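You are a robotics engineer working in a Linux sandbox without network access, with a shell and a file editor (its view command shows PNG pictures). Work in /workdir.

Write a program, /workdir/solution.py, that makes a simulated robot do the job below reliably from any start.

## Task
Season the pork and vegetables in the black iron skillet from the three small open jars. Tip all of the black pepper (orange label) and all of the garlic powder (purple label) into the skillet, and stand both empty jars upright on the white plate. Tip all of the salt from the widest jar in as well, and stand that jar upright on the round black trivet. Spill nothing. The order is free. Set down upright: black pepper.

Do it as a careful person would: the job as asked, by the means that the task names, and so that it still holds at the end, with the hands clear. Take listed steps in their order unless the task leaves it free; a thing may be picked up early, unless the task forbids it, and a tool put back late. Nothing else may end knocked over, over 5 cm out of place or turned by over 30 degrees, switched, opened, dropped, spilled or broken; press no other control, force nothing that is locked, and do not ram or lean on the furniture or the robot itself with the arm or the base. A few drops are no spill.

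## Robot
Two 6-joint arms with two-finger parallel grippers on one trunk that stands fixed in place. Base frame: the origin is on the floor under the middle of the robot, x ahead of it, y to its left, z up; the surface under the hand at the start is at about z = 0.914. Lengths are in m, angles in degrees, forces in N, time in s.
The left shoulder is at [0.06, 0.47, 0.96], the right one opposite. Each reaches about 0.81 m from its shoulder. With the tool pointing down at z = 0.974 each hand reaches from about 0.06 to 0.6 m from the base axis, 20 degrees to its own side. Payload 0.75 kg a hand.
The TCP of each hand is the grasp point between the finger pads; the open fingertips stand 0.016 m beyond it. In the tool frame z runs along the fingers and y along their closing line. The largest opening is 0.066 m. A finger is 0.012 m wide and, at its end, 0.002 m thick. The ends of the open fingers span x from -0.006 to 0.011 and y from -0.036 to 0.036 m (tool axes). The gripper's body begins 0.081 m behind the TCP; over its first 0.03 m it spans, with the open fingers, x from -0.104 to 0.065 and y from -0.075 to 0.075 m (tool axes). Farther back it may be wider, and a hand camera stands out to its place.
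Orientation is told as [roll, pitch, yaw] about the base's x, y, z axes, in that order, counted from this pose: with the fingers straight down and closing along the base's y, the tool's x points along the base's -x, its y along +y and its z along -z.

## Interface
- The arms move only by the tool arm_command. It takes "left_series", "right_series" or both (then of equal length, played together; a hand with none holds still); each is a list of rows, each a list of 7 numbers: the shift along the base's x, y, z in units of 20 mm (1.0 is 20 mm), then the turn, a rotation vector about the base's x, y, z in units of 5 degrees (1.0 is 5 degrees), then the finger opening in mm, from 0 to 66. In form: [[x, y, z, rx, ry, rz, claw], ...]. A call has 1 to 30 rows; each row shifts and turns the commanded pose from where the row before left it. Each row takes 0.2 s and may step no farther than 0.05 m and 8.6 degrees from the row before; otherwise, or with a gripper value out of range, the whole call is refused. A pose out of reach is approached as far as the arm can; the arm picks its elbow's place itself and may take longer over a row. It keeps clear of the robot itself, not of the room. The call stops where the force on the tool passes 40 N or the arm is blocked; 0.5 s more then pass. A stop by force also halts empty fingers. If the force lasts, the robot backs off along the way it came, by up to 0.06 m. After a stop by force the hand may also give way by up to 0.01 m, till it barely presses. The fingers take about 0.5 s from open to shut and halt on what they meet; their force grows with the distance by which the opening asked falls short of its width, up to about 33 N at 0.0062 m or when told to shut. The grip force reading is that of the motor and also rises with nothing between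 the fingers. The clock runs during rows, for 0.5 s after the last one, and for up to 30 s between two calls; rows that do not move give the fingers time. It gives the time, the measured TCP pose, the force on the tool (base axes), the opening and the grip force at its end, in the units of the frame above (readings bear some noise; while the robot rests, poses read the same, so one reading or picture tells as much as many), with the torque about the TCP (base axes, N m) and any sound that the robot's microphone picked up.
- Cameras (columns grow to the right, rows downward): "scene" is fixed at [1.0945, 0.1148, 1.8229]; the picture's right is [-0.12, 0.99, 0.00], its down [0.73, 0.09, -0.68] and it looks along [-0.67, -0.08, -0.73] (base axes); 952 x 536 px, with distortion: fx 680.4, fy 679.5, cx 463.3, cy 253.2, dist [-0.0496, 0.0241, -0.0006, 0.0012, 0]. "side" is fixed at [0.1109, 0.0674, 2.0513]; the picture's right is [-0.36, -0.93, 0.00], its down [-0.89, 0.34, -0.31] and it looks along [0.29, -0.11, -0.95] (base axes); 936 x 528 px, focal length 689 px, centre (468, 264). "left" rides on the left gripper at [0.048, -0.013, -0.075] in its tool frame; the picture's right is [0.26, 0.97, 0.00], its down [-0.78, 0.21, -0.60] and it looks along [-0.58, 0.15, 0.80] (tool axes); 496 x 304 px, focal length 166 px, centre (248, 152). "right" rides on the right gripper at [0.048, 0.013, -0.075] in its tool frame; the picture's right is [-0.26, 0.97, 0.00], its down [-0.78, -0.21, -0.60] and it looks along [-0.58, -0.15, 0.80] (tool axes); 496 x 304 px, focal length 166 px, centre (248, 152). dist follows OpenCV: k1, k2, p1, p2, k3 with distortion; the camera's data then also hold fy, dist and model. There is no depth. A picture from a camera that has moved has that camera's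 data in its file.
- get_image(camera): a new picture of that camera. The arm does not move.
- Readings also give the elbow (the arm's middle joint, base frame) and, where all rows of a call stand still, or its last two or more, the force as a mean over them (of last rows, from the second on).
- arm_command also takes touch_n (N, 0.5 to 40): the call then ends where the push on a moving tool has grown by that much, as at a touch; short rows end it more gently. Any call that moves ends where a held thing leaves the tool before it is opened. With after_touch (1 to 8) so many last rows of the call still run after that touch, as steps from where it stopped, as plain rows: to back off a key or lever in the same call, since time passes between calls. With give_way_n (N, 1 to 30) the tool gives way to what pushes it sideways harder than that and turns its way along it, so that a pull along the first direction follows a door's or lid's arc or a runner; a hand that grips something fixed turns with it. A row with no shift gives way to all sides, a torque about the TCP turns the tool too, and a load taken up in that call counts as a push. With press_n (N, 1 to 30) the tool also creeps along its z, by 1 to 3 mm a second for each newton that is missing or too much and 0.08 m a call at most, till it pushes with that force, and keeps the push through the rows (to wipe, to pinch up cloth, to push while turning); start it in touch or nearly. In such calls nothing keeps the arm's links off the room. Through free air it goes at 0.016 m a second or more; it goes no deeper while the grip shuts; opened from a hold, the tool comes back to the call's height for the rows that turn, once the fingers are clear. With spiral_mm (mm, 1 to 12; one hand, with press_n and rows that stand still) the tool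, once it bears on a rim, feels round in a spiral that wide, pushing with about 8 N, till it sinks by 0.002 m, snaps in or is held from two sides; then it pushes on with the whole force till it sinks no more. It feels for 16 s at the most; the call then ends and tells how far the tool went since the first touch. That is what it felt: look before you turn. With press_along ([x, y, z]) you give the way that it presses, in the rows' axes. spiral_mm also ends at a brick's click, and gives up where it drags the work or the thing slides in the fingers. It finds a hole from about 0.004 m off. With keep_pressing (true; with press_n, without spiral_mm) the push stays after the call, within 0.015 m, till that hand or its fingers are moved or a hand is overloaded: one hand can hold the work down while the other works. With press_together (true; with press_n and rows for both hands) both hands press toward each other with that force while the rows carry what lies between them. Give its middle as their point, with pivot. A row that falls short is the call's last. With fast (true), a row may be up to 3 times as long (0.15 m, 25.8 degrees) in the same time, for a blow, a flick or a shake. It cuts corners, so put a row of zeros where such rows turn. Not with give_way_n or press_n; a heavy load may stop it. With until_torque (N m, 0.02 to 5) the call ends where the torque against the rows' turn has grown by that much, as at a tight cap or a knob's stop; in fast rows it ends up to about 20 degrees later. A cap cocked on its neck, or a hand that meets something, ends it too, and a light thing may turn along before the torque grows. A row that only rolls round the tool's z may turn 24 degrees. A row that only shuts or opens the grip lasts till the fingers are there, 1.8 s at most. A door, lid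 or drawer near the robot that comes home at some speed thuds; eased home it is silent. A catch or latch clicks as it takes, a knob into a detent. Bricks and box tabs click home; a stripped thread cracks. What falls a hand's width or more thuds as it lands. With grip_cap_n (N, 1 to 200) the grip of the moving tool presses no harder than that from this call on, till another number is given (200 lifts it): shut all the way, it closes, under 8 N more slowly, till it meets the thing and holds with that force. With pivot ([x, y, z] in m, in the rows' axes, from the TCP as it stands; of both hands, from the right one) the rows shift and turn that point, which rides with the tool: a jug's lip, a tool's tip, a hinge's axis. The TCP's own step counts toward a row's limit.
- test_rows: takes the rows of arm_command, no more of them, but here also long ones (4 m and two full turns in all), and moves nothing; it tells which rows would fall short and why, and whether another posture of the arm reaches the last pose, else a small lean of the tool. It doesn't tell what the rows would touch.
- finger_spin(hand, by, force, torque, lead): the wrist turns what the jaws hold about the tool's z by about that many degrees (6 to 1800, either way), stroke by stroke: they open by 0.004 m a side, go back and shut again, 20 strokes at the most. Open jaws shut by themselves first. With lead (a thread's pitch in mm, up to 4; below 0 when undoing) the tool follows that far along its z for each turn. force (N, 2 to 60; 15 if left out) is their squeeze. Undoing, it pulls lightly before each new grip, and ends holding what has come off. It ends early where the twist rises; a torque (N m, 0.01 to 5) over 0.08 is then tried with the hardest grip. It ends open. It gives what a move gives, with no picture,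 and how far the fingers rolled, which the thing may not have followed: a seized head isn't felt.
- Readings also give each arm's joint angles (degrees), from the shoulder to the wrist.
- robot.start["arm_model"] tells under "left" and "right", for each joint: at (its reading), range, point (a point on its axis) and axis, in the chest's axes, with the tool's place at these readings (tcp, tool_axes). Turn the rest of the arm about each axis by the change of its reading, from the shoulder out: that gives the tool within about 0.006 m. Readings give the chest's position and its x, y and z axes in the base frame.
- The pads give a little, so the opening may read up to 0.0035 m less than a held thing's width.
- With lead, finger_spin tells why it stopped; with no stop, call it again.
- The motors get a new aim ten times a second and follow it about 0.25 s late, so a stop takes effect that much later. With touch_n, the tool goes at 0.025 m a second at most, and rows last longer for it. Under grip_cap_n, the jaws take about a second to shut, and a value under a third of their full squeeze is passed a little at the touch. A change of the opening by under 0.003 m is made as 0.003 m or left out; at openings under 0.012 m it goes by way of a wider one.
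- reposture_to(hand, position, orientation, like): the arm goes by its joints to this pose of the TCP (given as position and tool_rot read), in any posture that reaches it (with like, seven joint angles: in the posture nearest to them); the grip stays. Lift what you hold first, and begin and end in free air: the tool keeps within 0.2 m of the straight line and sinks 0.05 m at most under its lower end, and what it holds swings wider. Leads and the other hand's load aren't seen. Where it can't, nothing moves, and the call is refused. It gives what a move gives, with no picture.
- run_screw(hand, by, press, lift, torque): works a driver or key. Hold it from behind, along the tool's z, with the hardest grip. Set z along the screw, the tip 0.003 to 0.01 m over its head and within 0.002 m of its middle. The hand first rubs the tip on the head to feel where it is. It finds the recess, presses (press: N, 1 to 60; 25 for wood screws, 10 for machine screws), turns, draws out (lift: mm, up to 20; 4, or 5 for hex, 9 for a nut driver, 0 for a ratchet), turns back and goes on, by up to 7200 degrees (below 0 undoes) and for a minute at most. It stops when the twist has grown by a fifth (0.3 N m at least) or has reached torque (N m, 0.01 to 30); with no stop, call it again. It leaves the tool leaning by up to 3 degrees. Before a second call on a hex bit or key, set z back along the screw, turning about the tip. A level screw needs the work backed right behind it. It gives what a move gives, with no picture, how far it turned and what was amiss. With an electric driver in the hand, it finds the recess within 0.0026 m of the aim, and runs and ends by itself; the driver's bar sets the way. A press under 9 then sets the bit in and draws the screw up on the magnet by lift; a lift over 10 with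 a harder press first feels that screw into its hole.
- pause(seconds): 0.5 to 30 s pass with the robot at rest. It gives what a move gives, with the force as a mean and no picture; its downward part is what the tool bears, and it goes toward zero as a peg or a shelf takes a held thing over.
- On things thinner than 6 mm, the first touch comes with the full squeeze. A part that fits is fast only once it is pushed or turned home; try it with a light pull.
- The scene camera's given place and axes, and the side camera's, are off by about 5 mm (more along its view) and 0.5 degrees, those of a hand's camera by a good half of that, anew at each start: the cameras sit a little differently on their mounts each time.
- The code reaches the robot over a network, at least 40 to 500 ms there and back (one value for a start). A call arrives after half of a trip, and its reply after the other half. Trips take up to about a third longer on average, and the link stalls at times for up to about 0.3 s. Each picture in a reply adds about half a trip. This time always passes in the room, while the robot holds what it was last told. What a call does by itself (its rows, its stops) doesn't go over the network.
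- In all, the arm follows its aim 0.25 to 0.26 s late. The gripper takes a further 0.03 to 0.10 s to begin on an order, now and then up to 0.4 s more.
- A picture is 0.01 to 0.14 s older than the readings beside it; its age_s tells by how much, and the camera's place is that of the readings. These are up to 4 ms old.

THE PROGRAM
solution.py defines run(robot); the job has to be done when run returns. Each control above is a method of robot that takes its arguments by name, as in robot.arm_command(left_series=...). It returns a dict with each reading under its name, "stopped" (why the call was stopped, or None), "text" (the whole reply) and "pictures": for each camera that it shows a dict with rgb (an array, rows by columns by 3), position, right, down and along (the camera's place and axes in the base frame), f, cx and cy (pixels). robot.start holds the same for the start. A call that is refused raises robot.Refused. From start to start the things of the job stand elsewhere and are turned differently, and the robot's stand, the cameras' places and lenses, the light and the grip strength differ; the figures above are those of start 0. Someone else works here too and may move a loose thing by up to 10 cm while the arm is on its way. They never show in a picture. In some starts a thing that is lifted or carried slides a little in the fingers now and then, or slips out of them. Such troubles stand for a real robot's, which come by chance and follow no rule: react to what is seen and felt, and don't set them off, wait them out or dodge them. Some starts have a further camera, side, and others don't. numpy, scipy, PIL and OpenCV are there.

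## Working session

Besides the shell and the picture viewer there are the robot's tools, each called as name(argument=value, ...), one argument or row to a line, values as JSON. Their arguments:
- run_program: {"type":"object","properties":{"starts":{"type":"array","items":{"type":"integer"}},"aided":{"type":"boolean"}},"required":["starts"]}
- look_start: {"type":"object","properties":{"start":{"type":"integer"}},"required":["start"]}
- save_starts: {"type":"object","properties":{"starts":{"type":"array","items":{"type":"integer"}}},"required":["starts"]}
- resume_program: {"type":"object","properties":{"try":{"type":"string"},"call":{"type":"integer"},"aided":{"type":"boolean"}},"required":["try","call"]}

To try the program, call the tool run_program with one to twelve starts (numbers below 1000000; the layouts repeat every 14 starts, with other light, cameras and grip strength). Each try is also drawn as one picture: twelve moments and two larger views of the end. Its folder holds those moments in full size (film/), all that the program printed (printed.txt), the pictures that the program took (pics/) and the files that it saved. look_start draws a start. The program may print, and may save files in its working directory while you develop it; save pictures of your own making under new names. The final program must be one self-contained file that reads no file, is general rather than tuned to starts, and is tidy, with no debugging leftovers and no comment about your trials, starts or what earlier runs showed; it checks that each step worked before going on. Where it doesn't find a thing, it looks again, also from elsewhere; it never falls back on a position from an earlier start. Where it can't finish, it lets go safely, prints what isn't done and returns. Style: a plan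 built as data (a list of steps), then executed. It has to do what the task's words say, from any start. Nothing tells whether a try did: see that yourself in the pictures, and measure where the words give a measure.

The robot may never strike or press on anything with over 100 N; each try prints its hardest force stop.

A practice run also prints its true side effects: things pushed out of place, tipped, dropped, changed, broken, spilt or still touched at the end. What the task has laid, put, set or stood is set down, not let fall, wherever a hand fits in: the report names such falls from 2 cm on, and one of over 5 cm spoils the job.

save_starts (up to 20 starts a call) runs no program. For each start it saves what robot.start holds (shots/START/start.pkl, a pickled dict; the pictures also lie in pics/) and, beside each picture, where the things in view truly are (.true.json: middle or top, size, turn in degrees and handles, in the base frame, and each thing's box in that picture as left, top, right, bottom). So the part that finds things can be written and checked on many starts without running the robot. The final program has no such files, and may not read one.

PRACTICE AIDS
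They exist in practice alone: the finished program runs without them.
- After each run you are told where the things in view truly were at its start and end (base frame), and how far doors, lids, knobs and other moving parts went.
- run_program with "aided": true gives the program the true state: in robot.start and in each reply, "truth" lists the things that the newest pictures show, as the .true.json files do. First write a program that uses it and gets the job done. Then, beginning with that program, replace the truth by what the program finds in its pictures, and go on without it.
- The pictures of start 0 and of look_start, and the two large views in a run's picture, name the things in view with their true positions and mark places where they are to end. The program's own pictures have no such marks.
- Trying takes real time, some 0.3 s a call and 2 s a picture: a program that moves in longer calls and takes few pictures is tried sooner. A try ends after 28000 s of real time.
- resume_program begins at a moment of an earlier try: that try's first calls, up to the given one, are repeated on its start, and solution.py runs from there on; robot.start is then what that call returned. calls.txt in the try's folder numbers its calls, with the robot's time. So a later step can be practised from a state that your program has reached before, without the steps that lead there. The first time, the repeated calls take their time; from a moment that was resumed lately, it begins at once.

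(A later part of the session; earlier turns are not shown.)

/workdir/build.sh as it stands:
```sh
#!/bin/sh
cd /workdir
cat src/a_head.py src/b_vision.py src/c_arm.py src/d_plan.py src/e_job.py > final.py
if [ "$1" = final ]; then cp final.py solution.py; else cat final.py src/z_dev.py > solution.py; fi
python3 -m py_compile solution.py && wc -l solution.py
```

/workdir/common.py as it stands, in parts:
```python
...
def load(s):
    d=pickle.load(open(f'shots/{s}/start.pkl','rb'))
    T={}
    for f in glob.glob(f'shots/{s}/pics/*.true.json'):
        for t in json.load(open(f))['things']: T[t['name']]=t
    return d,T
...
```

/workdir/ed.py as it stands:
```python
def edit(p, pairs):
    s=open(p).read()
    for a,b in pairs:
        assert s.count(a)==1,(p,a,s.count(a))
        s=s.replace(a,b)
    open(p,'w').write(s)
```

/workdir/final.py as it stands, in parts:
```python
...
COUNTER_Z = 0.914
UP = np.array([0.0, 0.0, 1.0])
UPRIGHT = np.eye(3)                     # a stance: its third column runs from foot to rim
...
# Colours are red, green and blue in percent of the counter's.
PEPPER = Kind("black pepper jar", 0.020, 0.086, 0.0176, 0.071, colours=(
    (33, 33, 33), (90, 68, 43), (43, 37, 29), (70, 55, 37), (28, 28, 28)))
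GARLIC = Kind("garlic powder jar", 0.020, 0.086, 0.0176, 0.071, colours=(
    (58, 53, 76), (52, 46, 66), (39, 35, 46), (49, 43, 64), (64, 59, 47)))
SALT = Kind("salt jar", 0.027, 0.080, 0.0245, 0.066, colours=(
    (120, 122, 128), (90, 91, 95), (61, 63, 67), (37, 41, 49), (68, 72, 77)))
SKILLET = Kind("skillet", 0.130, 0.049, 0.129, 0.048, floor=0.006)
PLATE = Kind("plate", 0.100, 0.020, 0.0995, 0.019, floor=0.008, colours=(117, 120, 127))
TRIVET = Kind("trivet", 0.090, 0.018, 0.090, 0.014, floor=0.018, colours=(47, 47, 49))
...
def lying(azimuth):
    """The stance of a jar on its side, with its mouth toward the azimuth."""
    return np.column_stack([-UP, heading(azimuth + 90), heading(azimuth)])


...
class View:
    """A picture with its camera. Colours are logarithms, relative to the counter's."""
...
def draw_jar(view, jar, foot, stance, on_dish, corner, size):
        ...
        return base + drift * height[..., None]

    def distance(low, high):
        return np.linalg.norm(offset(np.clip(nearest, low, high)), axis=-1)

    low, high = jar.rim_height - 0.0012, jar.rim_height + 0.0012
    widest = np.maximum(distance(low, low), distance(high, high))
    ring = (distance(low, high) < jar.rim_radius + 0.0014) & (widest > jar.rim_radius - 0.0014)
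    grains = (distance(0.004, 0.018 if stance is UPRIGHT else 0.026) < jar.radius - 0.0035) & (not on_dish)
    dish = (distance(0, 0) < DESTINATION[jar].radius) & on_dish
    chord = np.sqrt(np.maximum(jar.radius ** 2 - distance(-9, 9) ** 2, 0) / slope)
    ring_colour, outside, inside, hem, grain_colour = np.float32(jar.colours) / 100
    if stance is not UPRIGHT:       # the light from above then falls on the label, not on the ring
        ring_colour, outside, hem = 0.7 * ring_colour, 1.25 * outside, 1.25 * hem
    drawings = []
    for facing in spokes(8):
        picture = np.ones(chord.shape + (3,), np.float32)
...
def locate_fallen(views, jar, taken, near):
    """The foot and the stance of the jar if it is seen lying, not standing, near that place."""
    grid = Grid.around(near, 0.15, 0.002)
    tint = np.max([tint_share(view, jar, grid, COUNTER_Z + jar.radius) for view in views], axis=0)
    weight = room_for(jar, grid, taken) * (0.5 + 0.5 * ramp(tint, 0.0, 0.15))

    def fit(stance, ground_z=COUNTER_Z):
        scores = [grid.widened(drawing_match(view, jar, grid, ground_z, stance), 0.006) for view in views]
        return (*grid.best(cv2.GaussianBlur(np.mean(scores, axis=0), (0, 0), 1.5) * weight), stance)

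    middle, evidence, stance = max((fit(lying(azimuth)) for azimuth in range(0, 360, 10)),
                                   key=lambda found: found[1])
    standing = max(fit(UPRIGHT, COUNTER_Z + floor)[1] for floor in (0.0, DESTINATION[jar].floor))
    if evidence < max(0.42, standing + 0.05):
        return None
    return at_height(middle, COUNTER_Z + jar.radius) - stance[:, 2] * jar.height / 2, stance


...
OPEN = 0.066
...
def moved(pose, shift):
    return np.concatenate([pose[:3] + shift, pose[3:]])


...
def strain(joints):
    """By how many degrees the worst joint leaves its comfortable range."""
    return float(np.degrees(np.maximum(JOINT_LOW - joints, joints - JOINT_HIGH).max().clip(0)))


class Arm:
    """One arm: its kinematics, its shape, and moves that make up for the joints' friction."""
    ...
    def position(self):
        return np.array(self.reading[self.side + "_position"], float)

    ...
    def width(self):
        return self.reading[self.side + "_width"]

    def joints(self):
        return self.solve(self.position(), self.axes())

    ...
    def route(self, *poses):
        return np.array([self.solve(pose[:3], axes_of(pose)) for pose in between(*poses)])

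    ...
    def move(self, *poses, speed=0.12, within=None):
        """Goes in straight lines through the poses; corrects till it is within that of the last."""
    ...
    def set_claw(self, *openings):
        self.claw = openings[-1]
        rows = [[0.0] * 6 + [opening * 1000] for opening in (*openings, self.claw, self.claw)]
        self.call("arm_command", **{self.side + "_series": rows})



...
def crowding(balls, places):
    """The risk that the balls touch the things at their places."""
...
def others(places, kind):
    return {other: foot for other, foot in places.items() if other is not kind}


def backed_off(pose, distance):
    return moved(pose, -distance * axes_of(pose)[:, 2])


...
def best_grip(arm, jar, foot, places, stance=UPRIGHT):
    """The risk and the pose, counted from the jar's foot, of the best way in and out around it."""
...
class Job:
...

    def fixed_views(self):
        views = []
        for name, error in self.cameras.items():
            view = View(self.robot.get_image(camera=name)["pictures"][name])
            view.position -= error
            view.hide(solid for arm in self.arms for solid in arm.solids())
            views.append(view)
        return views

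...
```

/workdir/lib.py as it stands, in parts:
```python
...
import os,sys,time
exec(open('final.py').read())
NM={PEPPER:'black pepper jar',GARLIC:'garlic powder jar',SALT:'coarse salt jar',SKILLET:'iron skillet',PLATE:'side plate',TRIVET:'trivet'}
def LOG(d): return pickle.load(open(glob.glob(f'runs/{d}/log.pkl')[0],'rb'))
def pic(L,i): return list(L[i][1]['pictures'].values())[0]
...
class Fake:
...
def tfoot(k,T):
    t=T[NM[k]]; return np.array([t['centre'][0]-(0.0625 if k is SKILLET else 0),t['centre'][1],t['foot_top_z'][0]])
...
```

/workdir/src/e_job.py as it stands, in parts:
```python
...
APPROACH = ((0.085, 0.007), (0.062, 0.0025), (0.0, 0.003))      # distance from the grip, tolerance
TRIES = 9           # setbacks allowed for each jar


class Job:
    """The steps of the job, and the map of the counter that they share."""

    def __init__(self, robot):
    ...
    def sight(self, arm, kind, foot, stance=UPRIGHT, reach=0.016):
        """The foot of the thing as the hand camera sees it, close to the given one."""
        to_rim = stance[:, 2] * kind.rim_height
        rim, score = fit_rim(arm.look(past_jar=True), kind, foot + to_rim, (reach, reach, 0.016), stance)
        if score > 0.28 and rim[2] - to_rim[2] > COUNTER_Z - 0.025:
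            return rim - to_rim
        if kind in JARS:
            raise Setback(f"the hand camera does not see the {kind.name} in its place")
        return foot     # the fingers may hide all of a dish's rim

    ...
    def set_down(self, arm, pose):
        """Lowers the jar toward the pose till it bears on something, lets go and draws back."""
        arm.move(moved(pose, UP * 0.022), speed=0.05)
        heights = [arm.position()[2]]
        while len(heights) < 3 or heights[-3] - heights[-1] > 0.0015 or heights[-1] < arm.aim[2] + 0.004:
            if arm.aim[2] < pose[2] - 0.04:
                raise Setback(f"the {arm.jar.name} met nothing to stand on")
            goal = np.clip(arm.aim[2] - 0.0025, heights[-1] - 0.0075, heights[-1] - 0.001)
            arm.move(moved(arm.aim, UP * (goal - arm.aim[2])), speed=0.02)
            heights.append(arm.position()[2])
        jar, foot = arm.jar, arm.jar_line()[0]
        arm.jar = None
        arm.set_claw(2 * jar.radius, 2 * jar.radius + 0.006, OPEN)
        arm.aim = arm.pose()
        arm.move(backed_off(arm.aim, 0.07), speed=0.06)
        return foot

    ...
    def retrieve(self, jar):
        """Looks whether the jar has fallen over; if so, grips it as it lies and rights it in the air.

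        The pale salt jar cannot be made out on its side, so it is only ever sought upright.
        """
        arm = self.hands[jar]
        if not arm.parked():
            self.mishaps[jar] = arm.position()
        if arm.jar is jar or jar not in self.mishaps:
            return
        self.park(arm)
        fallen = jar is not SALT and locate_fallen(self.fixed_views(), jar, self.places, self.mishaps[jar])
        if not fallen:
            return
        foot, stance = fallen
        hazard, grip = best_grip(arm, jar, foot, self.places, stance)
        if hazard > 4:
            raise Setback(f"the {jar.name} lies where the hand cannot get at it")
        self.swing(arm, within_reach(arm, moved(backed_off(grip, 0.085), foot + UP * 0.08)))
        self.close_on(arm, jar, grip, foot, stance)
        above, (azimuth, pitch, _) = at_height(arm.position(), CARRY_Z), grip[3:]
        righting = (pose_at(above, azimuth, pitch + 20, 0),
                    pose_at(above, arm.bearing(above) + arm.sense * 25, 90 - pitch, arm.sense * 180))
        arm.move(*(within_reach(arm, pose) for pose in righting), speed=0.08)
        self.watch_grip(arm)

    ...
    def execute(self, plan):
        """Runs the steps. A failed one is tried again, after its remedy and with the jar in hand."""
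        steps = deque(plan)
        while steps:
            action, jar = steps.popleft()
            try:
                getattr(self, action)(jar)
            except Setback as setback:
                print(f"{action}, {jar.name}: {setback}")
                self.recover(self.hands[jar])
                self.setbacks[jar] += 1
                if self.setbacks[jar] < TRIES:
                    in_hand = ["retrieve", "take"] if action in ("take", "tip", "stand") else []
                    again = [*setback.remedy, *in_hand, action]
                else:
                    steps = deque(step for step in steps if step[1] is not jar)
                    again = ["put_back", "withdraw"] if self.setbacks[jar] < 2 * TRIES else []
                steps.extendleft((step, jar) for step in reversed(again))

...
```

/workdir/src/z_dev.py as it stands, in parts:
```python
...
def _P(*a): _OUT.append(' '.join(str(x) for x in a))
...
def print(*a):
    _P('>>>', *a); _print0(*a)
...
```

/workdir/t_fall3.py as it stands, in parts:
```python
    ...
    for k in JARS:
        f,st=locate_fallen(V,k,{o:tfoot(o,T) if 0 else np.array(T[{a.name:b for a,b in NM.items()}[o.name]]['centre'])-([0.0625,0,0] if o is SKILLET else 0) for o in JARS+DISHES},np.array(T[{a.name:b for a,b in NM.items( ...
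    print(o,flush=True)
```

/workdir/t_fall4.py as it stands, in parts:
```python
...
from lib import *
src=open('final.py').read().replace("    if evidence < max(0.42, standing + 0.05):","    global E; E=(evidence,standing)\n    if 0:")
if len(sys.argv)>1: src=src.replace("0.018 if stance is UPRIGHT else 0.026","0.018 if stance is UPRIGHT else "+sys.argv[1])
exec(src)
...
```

View /workdir/v/m.png

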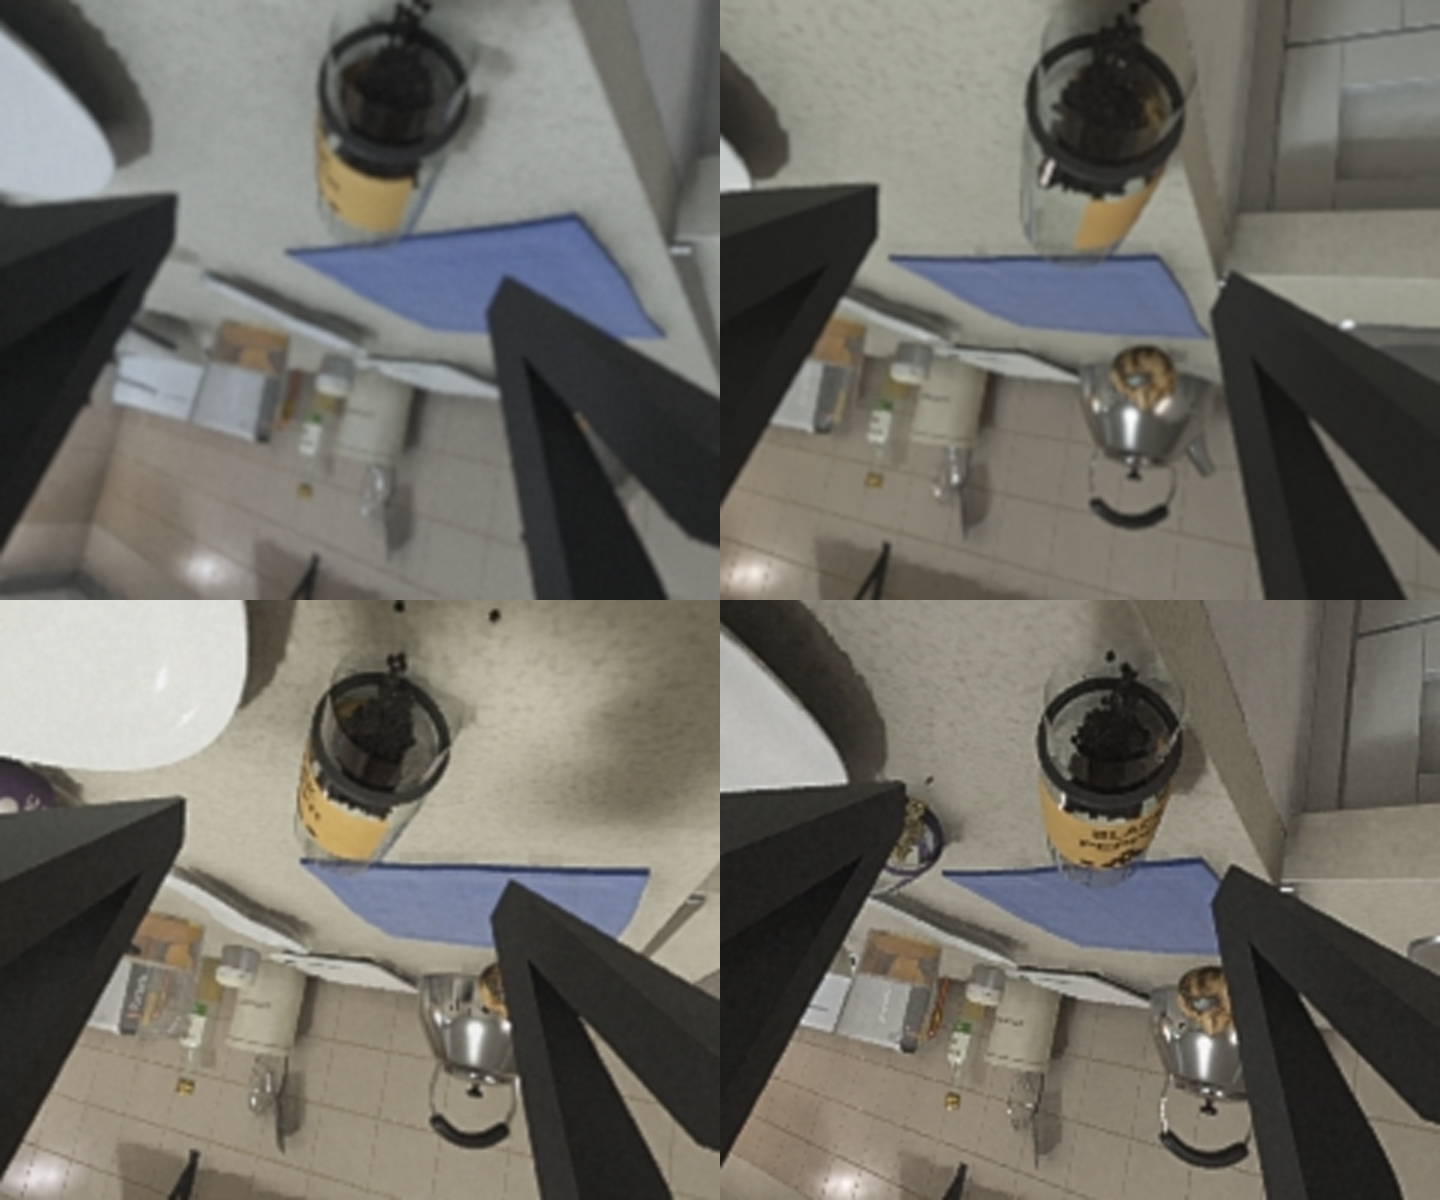

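```bash
cd /workdir; cat > t_hz.py <<'E'
from lib import *
import re
for run in ('015_start5','015_start2','015_start12','015_start13'):
    t=open(f'runs/{run}/out.txt').read().split('\n')
    L=LOG(run); a=Arm(Fake(L[0][1]),'left'); T={x['name']:x for x in L[0][1]['truth']}
    P={k:tfoot(k,T) for k in NM}; seen=set()
    for l in t:
        m=re.search(r'fallen (\w+).*array\((\[.*?\])\), np.float64\((.*?)\)',l)
        if m and (m[1],m[3]) not in seen:
            seen.add((m[1],m[3])); jar=PEPPER if m[1]=='black' else GARLIC; st=lying(float(m[3])); foot=np.array(eval(m[2]))-st[:,2]*jar.height/2
            h,g=best_grip(a,jar,foot,P,st); pose=moved(g,foot); route=a.route(backed_off(pose,0.07),pose)
            balls=np.vstack([a.balls(j,OPEN) for j in route])
            print(run,m[1],m[3],'%.2f'%h,{k.name[:5]:round(crowding(balls,{k:f}),2) for k,f in others(P,jar).items()},'strain %.0f'%strain(route))
E
python3 t_hz.py
```

```text
015_start5 black 130.0 0.52 {'garli': 0.0, 'salt ': 0.0, 'skill': 0.0, 'plate': 0.0, 'trive': 0.0} strain 0
015_start2 black 150.0 0.52 {'garli': 0.0, 'salt ': 0.0, 'skill': 0.0, 'plate': 0.0, 'trive': 0.0} strain 0
015_start12 garlic 170.0 3.65 {'black': 0.0, 'salt ': 0.0, 'skill': np.float64(2.38), 'plate': np.float64(0.52), 'trive': 0.0} strain 0
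015_start12 garlic 180.0 3.66 {'black': 0.0, 'salt ': 0.0, 'skill': np.float64(2.56), 'plate': np.float64(0.35), 'trive': 0.0} strain 0
015_start12 black 150.0 1.37 {'garli': 0.0, 'salt ': 0.0, 'skill': 0.0, 'plate': np.float64(0.85), 'trive': 0.0} strain 0
015_start13 black 140.0 0.52 {'garli': 0.0, 'salt ': 0.0, 'skill': 0.0, 'plate': 0.0, 'trive': 0.0} strain 0
```

```bash
cd /workdir; cat > t_fall5.py <<'E'
import sys,re
from lib import *
exec(open('final.py').read().replace("    if evidence < max(0.42, standing + 0.05):","    global E; E=(evidence,standing)\n    if 0:"))
NM={PEPPER:'black pepper jar',GARLIC:'garlic powder jar',SALT:'coarse salt jar',SKILLET:'iron skillet',PLATE:'side plate',TRIVET:'trivet'}
for d in sorted(glob.glob('runs/010*'))[int(sys.argv[1])::2]:
    L=pickle.load(open(d+'/log.pkl','rb')); o=d[9:]
    for which in (0,-1):
        I=[i for i,(t,r) in enumerate(L) if t.endswith('fixed_views')]
        idx=I[:2] if which==0 else I[-2:]
        T={}
        for _,r in L[:idx[-1]+1]:
            for x in r.get('truth',[]): T[x['name']]=x
        V=[View(pic(L,i)) for i in idx]
        for jar in (PEPPER,GARLIC):
            c=np.array(T[NM[jar]]['centre'])
            locate_fallen(V,jar,{k:np.array(T[NM[k]]['centre'])-([0.0625,0,0] if k is SKILLET else 0) for k in NM},c); o+=' | %.2f %.2f'%E
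    print(o,flush=True)
E
(python3 t_fall5.py 0 > /tmp/a.txt 2>&1 & python3 t_fall5.py 1 > /tmp/b.txt 2>&1; wait); cat /tmp/a.txt /tmp/b.txt
```

```text
start1005 | 0.32 0.59 | 0.39 0.59 | 0.25 0.63 | 0.21 0.40
start2019 | 0.36 0.67 | 0.23 0.39 | 0.31 0.70 | 0.21 0.37
start27 | 0.29 0.66 | 0.35 0.61 | 0.28 0.66 | 0.29 0.62
start41207 | 0.29 0.56 | 0.21 0.34 | 0.23 0.65 | 0.20 0.36
start612345 | 0.36 0.59 | 0.26 0.38 | 0.27 0.51 | 0.15 0.38
start142 | 0.30 0.63 | 0.22 0.41 | 0.27 0.65 | 0.52 0.30
start250003 | 0.40 0.62 | 0.39 0.61 | 0.39 0.59 | 0.30 0.50
start30002 | 0.36 0.57 | 0.20 0.33 | 0.24 0.32 | 0.18 0.31
start480011 | 0.34 0.46 | 0.25 0.40 | 0.27 0.37 | 0.17 0.36
start830018 | 0.37 0.62 | 0.24 0.47 | 0.27 0.61 | 0.20 0.51
```

```bash
cd /workdir; grep -n "0.42, standing\|hazard > \|score > 0.28\|in_hand" src/*.py; python3 - <<'E'
from ed import edit
edit('src/b_vision.py',[("max(0.42, standing + 0.05)","max(0.34, standing + 0.05)"),
("0.018 if stance is UPRIGHT else 0.026","0.018 if stance is UPRIGHT else 0.04")])
edit('src/e_job.py',[
("        if hazard > 4:\n","        if hazard > 2.5:\n"),
("        if score > 0.28 and rim[2] - to_rim[2] > COUNTER_Z - 0.025:\n",
 "        if score > (0.28 if stance is UPRIGHT else 0.2) and rim[2] - to_rim[2] > COUNTER_Z - 0.025:\n"),
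('''                    in_hand = ["retrieve", "take"] if action in ("take", "tip", "stand") else []
                    again = [*setback.remedy, *in_hand, action]
''','''                    again = [*setback.remedy, *RETRIES.get(action, [action])]
'''),
('''TRIES = 9           # setbacks allowed for each jar
''','''TRIES = 9           # setbacks allowed for each jar
RETRIES = {"take": ["retrieve", "take"],    # what a failed step is replaced by; others just repeat
           "tip": ["retrieve", "take", "tip"],
           "stand": ["retrieve", "take", "stand"],
           "retrieve": []}
'''),
])
E
./build.sh
cat > src/x_neck.py <<'E'

# ---- experiment: let each jar slide to its neck once, by opening the fingers a little in the air
_wg1 = Job.watch_grip; _DONE = set()
def _slide(job, arm):
    jar = arm.jar
    if jar not in _DONE:
        _DONE.add(jar)
        p = arm.aim
        arm.move(moved(p, UP * (COUNTER_Z + jar.rim_height - 0.004 - p[2])), speed=0.05)
        arm.set_claw(2 * jar.radius + 0.003); arm.set_claw(0.0)
        arm.move(p, speed=0.08)
        _P('>>> test: slid', jar.name, arm.jar_width, arm.width())
    return _wg1(job, arm)
Job.watch_grip = _slide
E
cat final.py src/z_dev.py src/x_neck.py > solution.py
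```

```text
src/b_vision.py:323:    if evidence < max(0.42, standing + 0.05):
src/e_job.py:105:        if score > 0.28 and rim[2] - to_rim[2] > COUNTER_Z - 0.025:
src/e_job.py:233:        if hazard > 4:
src/e_job.py:358:                    in_hand = ["retrieve", "take"] if action in ("take", "tip", "stand") else []
src/e_job.py:359:                    again = [*setback.remedy, *in_hand, action]
1297 solution.py
```

run_program(
  starts=[13,0,7],
  aided=true,
)

```text
start 13: the program ran to its end; ended at 561 s after 311 calls; force stops 0; side effects: none; picture: runs/016_start13/film.png
truly, at the start (base frame, m): coarse salt jar middle [0.513, -0.271, 0.954], turned 162.0 degrees; iron skillet middle [0.473, -0.05, 0.945], turned 0.0 degrees; trivet middle [0.335, -0.312, 0.923], turned 71.0 degrees; garlic powder jar middle [0.511, 0.224, 0.957], turned 148.0 degrees; side plate middle [0.351, 0.266, 0.924], turned 96.0 degrees; black pepper jar middle [0.512, 0.391, 0.957], turned 93.0 degrees; rear left burner knob middle [0.569, -0.543, 0.925], turned to 0.0 degrees (shut 0.0, open 150.0); front left burner knob middle [0.569, -0.643, 0.925], turned to 0.0 degrees (shut 0.0, open 150.0); rice glass middle [0.39, -0.8, 0.96], turned -90.0 degrees; oven mode dial middle [0.217, -0.68, 0.812], turned to 0.0 degrees (shut 0.0, open 270.0); coarse salt cap middle [0.62, -0.33, 0.922], turned -90.0 degrees; pepper mill crank middle [0.715, -0.394, 1.047], turned to 0.0 degrees (shut 0.0, open 360.0); smoked pork chunk middle [0.371, -0.101, 0.928], turned -90.0 degrees; top drawer middle [0.478, -0.299, 0.784], slid to 0.0 (shut 0.0, open 0.475); pot holder middle [0.653, 0.333, 0.917], its own corners [[0.552, 0.425, 0.917], [0.56, 0.238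, 0.917], [0.747, 0.244, 0.917], [0.74, 0.431, 0.917]], 100% lying open
truly, at the end (base frame, m): coarse salt jar middle [0.341, -0.311, 0.972], turned 126.0 degrees; iron skillet middle [0.473, -0.05, 0.945], turned 0.0 degrees; trivet middle [0.335, -0.312, 0.923], turned 71.0 degrees; garlic powder jar middle [0.384, 0.238, 0.963], turned 169.0 degrees; side plate middle [0.351, 0.266, 0.924], turned 96.0 degrees; black pepper jar middle [0.337, 0.29, 0.963], turned 71.0 degrees; rear left burner knob middle [0.569, -0.543, 0.925], turned to 0.0 degrees (shut 0.0, open 150.0); front left burner knob middle [0.569, -0.643, 0.925], turned to 0.0 degrees (shut 0.0, open 150.0); rice glass middle [0.39, -0.8, 0.96], turned -90.0 degrees; oven mode dial middle [0.217, -0.68, 0.812], turned to 0.0 degrees (shut 0.0, open 270.0); coarse salt cap middle [0.62, -0.33, 0.922], turned -90.0 degrees; pepper mill crank middle [0.715, -0.394, 1.047], turned to 0.0 degrees (shut 0.0, open 360.0); smoked pork chunk middle [0.371, -0.101, 0.928], turned -90.0 degrees; pot holder middle [0.653, 0.333, 0.917], its own corners [[0.552, 0.425, 0.917], [0.56, 0.238, 0.917], [0.747, 0.244, 0.917], [0.74, 0.431, 0.917]], 100% lying open; top drawer middle [0.478, -0.299, 0.784], slid to 0.0 (shut 0.0, open 0.475); onion piece middle [0.419, -0.104, 0.924], turned -83.0 degrees
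truly, parts that move: rear left burner knob turns from 0 (shut) to 150 (open) degrees: 0 at the start, 0 to 0 on the way, 0 at the end; front left burner knob turns from 0 (shut) to 150 (open) degrees: 0 at the start, 0 to 0 on the way, 0 at the end; oven mode dial turns from 0 (shut) to 270 (open) degrees: 0 at the start, 0 to 0 on the way, 0 at the end; pepper mill crank turns from 0 (shut) to 360 (open) degrees: 0 at the start, 0 to 0 on the way, 0 at the end; top drawer slides from 0 (shut) to 475 (open) mm: 0 at the start, 0 to 0 on the way, 0 at the end
take, garlic powder jar: the garlic powder jar has slid in the fingers
take, black pepper jar: the black pepper jar has slid in the fingers
take, salt jar: the salt jar has slid in the fingers
All three jars are emptied and stand in place.

start 0: the program ran to its end; ended at 632 s after 313 calls; force stops 0; side effects: none; picture: runs/016_start0/film.png
truly, at the start (base frame, m): coarse salt jar middle [0.543, -0.256, 0.954], turned -42.0 degrees; iron skillet middle [0.523, 0.0, 0.945], turned 0.0 degrees; trivet middle [0.377, -0.278, 0.923], turned 102.0 degrees; garlic powder jar middle [0.481, 0.166, 0.957], turned -177.0 degrees; side plate middle [0.389, 0.339, 0.924], turned -99.0 degrees; black pepper jar middle [0.557, 0.309, 0.957], turned -144.0 degrees; rice glass middle [0.44, -0.75, 0.96], turned -90.0 degrees; oven mode dial middle [0.267, -0.63, 0.812], turned to 0.0 degrees (shut 0.0, open 270.0); rear left burner knob middle [0.619, -0.493, 0.925], turned to 0.0 degrees (shut 0.0, open 150.0); front left burner knob middle [0.619, -0.593, 0.925], turned to 0.0 degrees (shut 0.0, open 150.0)
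truly, at the end (base frame, m): coarse salt jar middle [0.379, -0.267, 0.972], turned -49.0 degrees; iron skillet middle [0.523, 0.0, 0.945], turned 0.0 degrees; trivet middle [0.377, -0.278, 0.923], turned 102.0 degrees; garlic powder jar middle [0.411, 0.305, 0.963], turned -138.0 degrees; side plate middle [0.389, 0.339, 0.924], turned -99.0 degrees; black pepper jar middle [0.361, 0.355, 0.963], turned -143.0 degrees; rice glass middle [0.44, -0.75, 0.96], turned -90.0 degrees; oven mode dial middle [0.267, -0.63, 0.812], turned to 0.0 degrees (shut 0.0, open 270.0); rear left burner knob middle [0.619, -0.493, 0.925], turned to 0.0 degrees (shut 0.0, open 150.0); front left burner knob middle [0.619, -0.593, 0.925], turned to 0.0 degrees (shut 0.0, open 150.0)
truly, parts that move: oven mode dial turns from 0 (shut) to 270 (open) degrees: 0 at the start, 0 to 0 on the way, 0 at the end; rear left burner knob turns from 0 (shut) to 150 (open) degrees: 0 at the start, 0 to 0 on the way, 0 at the end; front left burner knob turns from 0 (shut) to 150 (open) degrees: 0 at the start, 0 to 0 on the way, 0 at the end; top drawer slides from 0 (shut) to 475 (open) mm: 0 at the start, 0 to 0 on the way, 0 at the end; pepper mill crank turns from 0 (shut) to 360 (open) degrees: 0 at the start, 0 to 0 on the way, 0 at the end
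take, garlic powder jar: the garlic powder jar has slid in the fingers
take, black pepper jar: the black pepper jar has slid in the fingers
take, salt jar: the salt jar has slid in the fingers
All three jars are emptied and stand in place.

start 7: the program ran to its end; ended at 591 s after 319 calls; force stops 0; side effects: none; picture: runs/016_start7/film.png
truly, at the start (base frame, m): coarse salt jar middle [0.618, -0.225, 0.954], turned 152.0 degrees; iron skillet middle [0.623, 0.0, 0.945], turned 0.0 degrees; trivet middle [0.513, -0.377, 0.923], turned 176.0 degrees; garlic powder jar middle [0.662, 0.185, 0.957], turned 161.0 degrees; side plate middle [0.5, 0.29, 0.924], turned -82.0 degrees; black pepper jar middle [0.655, 0.422, 0.957], turned -147.0 degrees; oven mode dial middle [0.367, -0.63, 0.812], turned to 0.0 degrees (shut 0.0, open 270.0); rice glass middle [0.54, -0.75, 0.96], turned -90.0 degrees
truly, at the end (base frame, m): coarse salt jar middle [0.513, -0.371, 0.972], turned 134.0 degrees; iron skillet middle [0.623, 0.0, 0.945], turned 0.0 degrees; trivet middle [0.513, -0.377, 0.923], turned 176.0 degrees; garlic powder jar middle [0.53, 0.27, 0.963], turned 174.0 degrees; side plate middle [0.5, 0.29, 0.924], turned -82.0 degrees; black pepper jar middle [0.468, 0.312, 0.963], turned -164.0 degrees; oven mode dial middle [0.367, -0.63, 0.812], turned to 0.0 degrees (shut 0.0, open 270.0); rice glass middle [0.54, -0.75, 0.96], turned -90.0 degrees
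truly, parts that move: oven mode dial turns from 0 (shut) to 270 (open) degrees: 0 at the start, 0 to 0 on the way, 0 at the end; rear left burner knob turns from 0 (shut) to 150 (open) degrees: 0 at the start, 0 to 0 on the way, 0 at the end; top drawer slides from 0 (shut) to 475 (open) mm: 0 at the start, 0 to 0 on the way, 0 at the end; pepper mill crank turns from 0 (shut) to 360 (open) degrees: 0 at the start, 0 to 0 on the way, 0 at the end; front left burner knob turns from 0 (shut) to 150 (open) degrees: 0 at the start, 0 to 0 on the way, 0 at the end
take, garlic powder jar: the garlic powder jar has slid in the fingers
take, black pepper jar: the black pepper jar has slid in the fingers
take, salt jar: the salt jar has slid in the fingers
All three jars are emptied and stand in place.
```

```bash
cd /workdir; cat > t_sd.py <<'E'
import re,glob,sys
for d in sorted(sum([glob.glob(f'runs/{a}*') for a in sys.argv[1:]],[])):
    t=open(d+'/out.txt').read().split('\n'); o=[]; F=[]; z=None; tilt=None
    for n,l in enumerate(t):
        m=re.search(r'TRUE .*jar \[.*, ([\d.]+)\] tilt (\w+)',l)
        if m: z,tilt=float(m[1]),m[2]
        m=re.search(r'set_down/move.* F \[(.*?)\]',l)
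        if m: F.append(eval(m[1])[2])
        if 'set_down/set_claw' in l:
            o.append('%s n%d F%.0f z%s t%s'%(l.split()[1][:3],len(F),max(F[1:] or [0]),z,tilt)); F=[]
    print(d[5:],' | '.join(o))
E
python3 t_sd.py 016; grep -h "test: slid" runs/016*/out.txt
```

```text
016_start0 put n10 F13 z0.957 t0 | sta n14 F12 z0.964 t1 | put n14 F15 z0.957 t1 | sta n14 F16 z0.963 t1 | put n15 F15 z0.954 t1 | sta n11 F10 z0.972 t1
016_start13 put n11 F10 z0.957 t1 | sta n13 F12 z0.963 t1 | put n12 F9 z0.957 t1 | sta n13 F16 z0.963 t0 | put n12 F7 z0.954 t1 | sta n13 F20 z0.972 t0
016_start7 put n7 F4 z0.962 t1 | sta n14 F10 z0.963 t1 | put n10 F10 z0.957 t2 | sta n15 F16 z0.963 t0 | put n13 F12 z0.954 t1 | sta n15 F11 z0.972 t0
>>> test: slid garlic powder jar 0.0371 0.0357
>>> test: slid black pepper jar 0.0364 0.0333
>>> test: slid salt jar 0.0504 0.0504
>>> test: slid garlic powder jar 0.0363 0.0355
>>> test: slid black pepper jar 0.0359 0.0343
>>> test: slid salt jar 0.0511 0.0456
>>> test: slid garlic powder jar 0.0369 0.0331
>>> test: slid black pepper jar 0.0369 0.035
>>> test: slid salt jar 0.0498 0.0429
```

View /workdir/runs/016_start7/film.png

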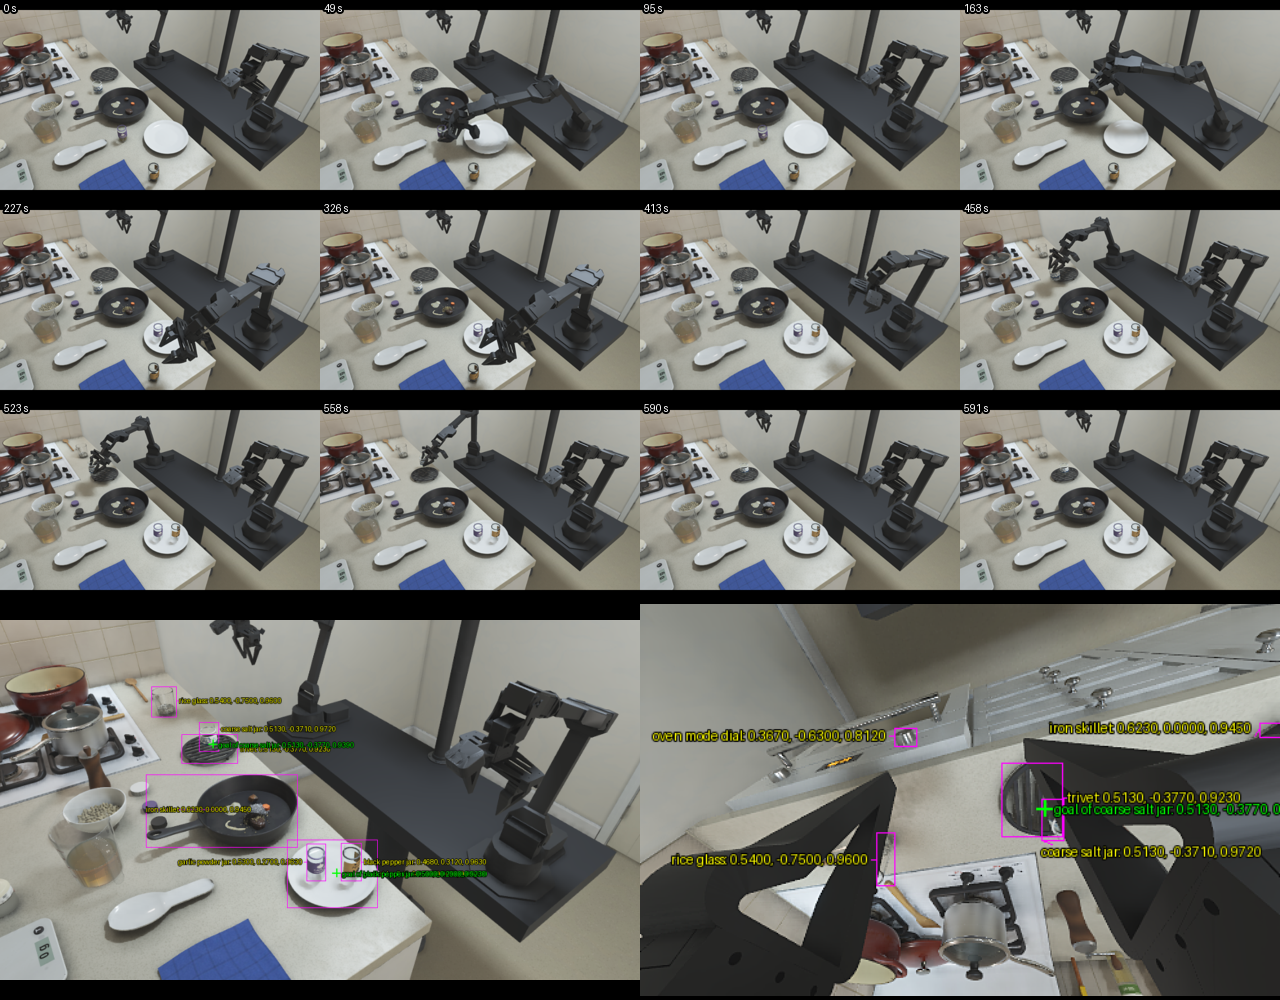

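```bash
cd /workdir; grep -A1 "put_back/set_down" runs/016_start7/out.txt | head -18 | cut -c1-150; python3 - <<'E'
import re,glob
import numpy as np
# per step: commanded dz, achieved dz, whether jar was still in the air
rows=[]
for d in sorted(glob.glob('runs/016*')+glob.glob('runs/013*')+glob.glob('runs/010*')+glob.glob('runs/009*')):
    t=open(d+'/out.txt').read().split('\n'); S=[]
    for l in t:
        m=re.search(r'set_down/move.* d \[(.*?)\] at \[(.*?)\] F \[(.*?)\]',l)
        if m: S.append((float(m[1].split()[2]),float(m[2].split()[2])*1000,eval(m[3])[2]))
        if 'set_down/set_claw' in l:
            S=np.array(S); k=S[-4:]
            rows.append((d[5:],k[1:,0].round(1),np.diff(k[:,1]).round(1),k[:,2].round(0))); S=[]
        elif 'set_down' not in l and 'TRUE' not in l: S=[]
for r in rows[-22:]: print(*r)
print(sorted(round(r[3][-1]) for r in rows)); print(sorted(round(r[1][1:].sum()) for r in rows))
E
```

```text
32 put_back/set_down/move/follow t70.8 l 3 d [ -1.5  -0.4 -29.8] at [0.6577 0.1802 1.0002] F [5.7, -1.6, 5.9] w 0.0331 
      TRUE garlic powder jar [0.657, 0.187, 0.975] tilt 1
33 put_back/set_down/move/follow t72.0 l 3 d [6.6 1.9 7. ] at [0.6626 0.1811 1.0032] F [-17.8, 7.8, -4.7] w 0.0331 
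      TRUE garlic powder jar [0.662, 0.188, 0.978] tilt 1
34 put_back/set_down/move/follow t73.1 l 3 d [-7.1 -0.5  9.6] at [0.6599 0.1801 0.9907] F [29.7, -11.4, 4.0] w 0.0331 
      TRUE garlic powder jar [0.659, 0.188, 0.965] tilt 1
35 put_back/set_down/move/follow t73.9 l 1 d [ 1.3  2.4 -0.8] at [0.6604 0.1815 0.9878] F [31.0, -13.2, 4.3] w 0.0331 
      TRUE garlic powder jar [0.66, 0.189, 0.962] tilt 1
36 put_back/set_down/move/follow t74.7 l 1 d [-1.  -2.5 -1.2] at [0.6598 0.1814 0.9865] F [27.6, -10.5, 1.7] w 0.0331 
37 put_back/set_down/move/follow t76.2 l 5 d [  3.4  -2.  -19.1] at [0.6599 0.18   0.9867] F [-12.6, 5.6, -3.0] w 0.0331 
38 put_back/set_down/move/follow t77.2 l 2 d [ 1.3  2.6 -4.7] at [0.6605 0.1809 0.987 ] F [-23.1, 9.4, -4.6] w 0.0331 
39 put_back/set_down/set_claw t79.3 l 5 d [0. 0. 0.] at [0.6609 0.1811 0.9871] F [-7.9, 2.5, 0.5] w 0.0661 
      TRUE garlic powder jar [0.66, 0.187, 0.957] tilt 0
40 put_back/set_down/move/follow t81.9 l 9 d [-39.6  30.2  69. ] at [0.6287 0.2087 1.0386] F [24.2, -10.2, 2.6] w 0.0661 
41 put_back/rise/move/follow t82.9 l 2 d [ 5.9 -1.3 16.4] at [0.6292 0.2106 1.0755] F [-22.8, 9.0, -8.4] w 0.0661 
--
128 put_back/set_down/move/follow t259.0 l 2 d [  2.6   0.7 -13.2] at [0.6583 0.4161 1.0001] F [3.5, 0.1, 5.5] w 0.03 
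      TRUE black pepper jar [0.653, 0.424, 0.974] tilt 4
013_start142 [-3.6 -2.7 -3.9] [-3.6 -0.8 -0.1] [ 7.  6.  8. 11.]
013_start480011 [-1.8 -2.2 -5. ] [-2.1  0.1 -0.2] [ 2.  6.  8. 11.]
013_start480011 [-2.2 -4.  -5.7] [-0.9 -0.1 -0.5] [ 6.  9.  5. 14.]
013_start480011 [-3.5 -4.  -6.3] [-2.3  0.   0. ] [ 7.  8. 12. 14.]
016_start0 [-3.4 -2.5 -4.6] [-3.4 -0.4 -0.1] [ 6.  5.  8. 13.]
016_start0 [-3.6 -2.6 -4.6] [-3.  -0.7 -0.5] [ 7.  5.  9. 12.]
016_start0 [-3.  -3.5 -5.9] [-2.  -0.3  0.1] [ 6.  6. 11. 15.]
016_start0 [-2.6 -3.9 -6.1] [-1.2 -0.5 -0.1] [ 8.  9. 14. 16.]
016_start0 [-2.  -4.5 -6.3] [ 0.  -0.6  0. ] [ 4.  8. 11. 15.]
016_start0 [-2.2 -2.5 -4.7] [-2.4 -0.6 -0.3] [ 6.  6.  8. 10.]
016_start13 [-3.4 -3.2 -6.1] [-2.7 -0.3 -0.1] [ 6.  6. 10.  7.]
016_start13 [-1.  -3.1 -5.1] [-0.4 -0.5 -0.4] [ 6.  6. 11. 12.]
016_start13 [-2.  -2.3 -4.4] [-2.2 -0.7 -0.1] [6. 4. 6. 9.]
016_start13 [-2.7 -3.5 -5.2] [-2.  -0.2 -0.4] [ 6.  7. 11. 16.]
016_start13 [-0.8 -2.4 -5.1] [-1.1  0.  -0.2] [3. 3. 7. 7.]
016_start13 [-3.6 -3.8 -5.9] [-2.3 -0.3 -0.3] [ 5.  9. 15. 20.]
016_start7 [ -1.2 -19.1  -4.7] [-1.3  0.2  0.3] [ 4.  2. -3. -5.]
016_start7 [-0.3 -3.9 -4.4] [-1.3 -0.8  0. ] [ 6.  5.  8. 10.]
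016_start7 [ 1.6 -6.3 -5.6] [-1.2  0.1 -0.4] [ 5. -1.  6. 10.]
016_start7 [-2.7 -3.  -5.3] [-2.2 -0.2 -0.4] [ 5.  9. 11. 16.]
016_start7 [-2.1 -3.6 -4.9] [-1.4 -1.2  0. ] [ 1.  5. 12. 11.]
016_start7 [-2.9 -2.2 -4.6] [-3.2 -0.1 -0.2] [ 6.  7.  8. 11.]
[-5, -2, 7, 7, 8, 9, 9, 9, 9, 9, 9, 10, 10, 10, 10, 10, 10, 10, 10, 11, 11, 11, 11, 11, 11, 11, 11, 11, 11, 12, 12, 12, 12, 12, 12, 12, 12, 13, 13, 13, 14, 14, 14, 14, 14, 14, 15, 15, 15, 15, 15, 16, 16, 16, 16, 16, 16, 16, 16, 16, 16, 16, 16, 16, 17, 18, 18, 20]
[-24, -17, -12, -12, -12, -11, -10, -10, -10, -10, -10, -10, -10, -10, -10, -10, -10, -10, -10, -10, -10, -9, -9, -9, -9, -9, -9, -9, -9, -9, -9, -9, -8, -8, -8, -8, -8, -8, -8, -8, -8, -8, -8, -8, -8, -8, -8, -7, -7, -7, -7, -7, -7, -7, -7, -7, -7, -7, -7, -7, -7, -7, -7, -7, -7, -7, -7, -6]
```

```bash
cd /workdir; python3 - <<'E'
from ed import edit
edit('src/c_arm.py',[
('''    def joints(self):
''','''    def upward_force(self):
        return self.reading[self.side + "_contact_force"][2]

    def joints(self):
''')])
edit('src/e_job.py',[
('''        arm.move(moved(pose, UP * 0.022), speed=0.05)
        heights = [arm.position()[2]]
        while len(heights) < 3 or heights[-3] - heights[-1] > 0.0015 or heights[-1] < arm.aim[2] + 0.004:
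''','''        def bears():
            stalled = len(heights) > 2 and heights[-3] - heights[-1] < 0.0015
            return stalled and heights[-1] > arm.aim[2] + 0.004 and arm.upward_force() > 5

        arm.move(moved(pose, UP * 0.022), speed=0.05)
        heights = [arm.position()[2]]
        while not bears():
''')])
E
./build.sh
cat > src/x_noside.py <<'E'

# ---- experiment: as if there were no side camera
_init0 = Job.__init__
def _init(s, robot):
    _init0(s, robot); s.cameras.pop('side', None)
Job.__init__ = _init
E
cat final.py src/z_dev.py src/x_noside.py > solution.py
```

```text
1304 solution.py
```

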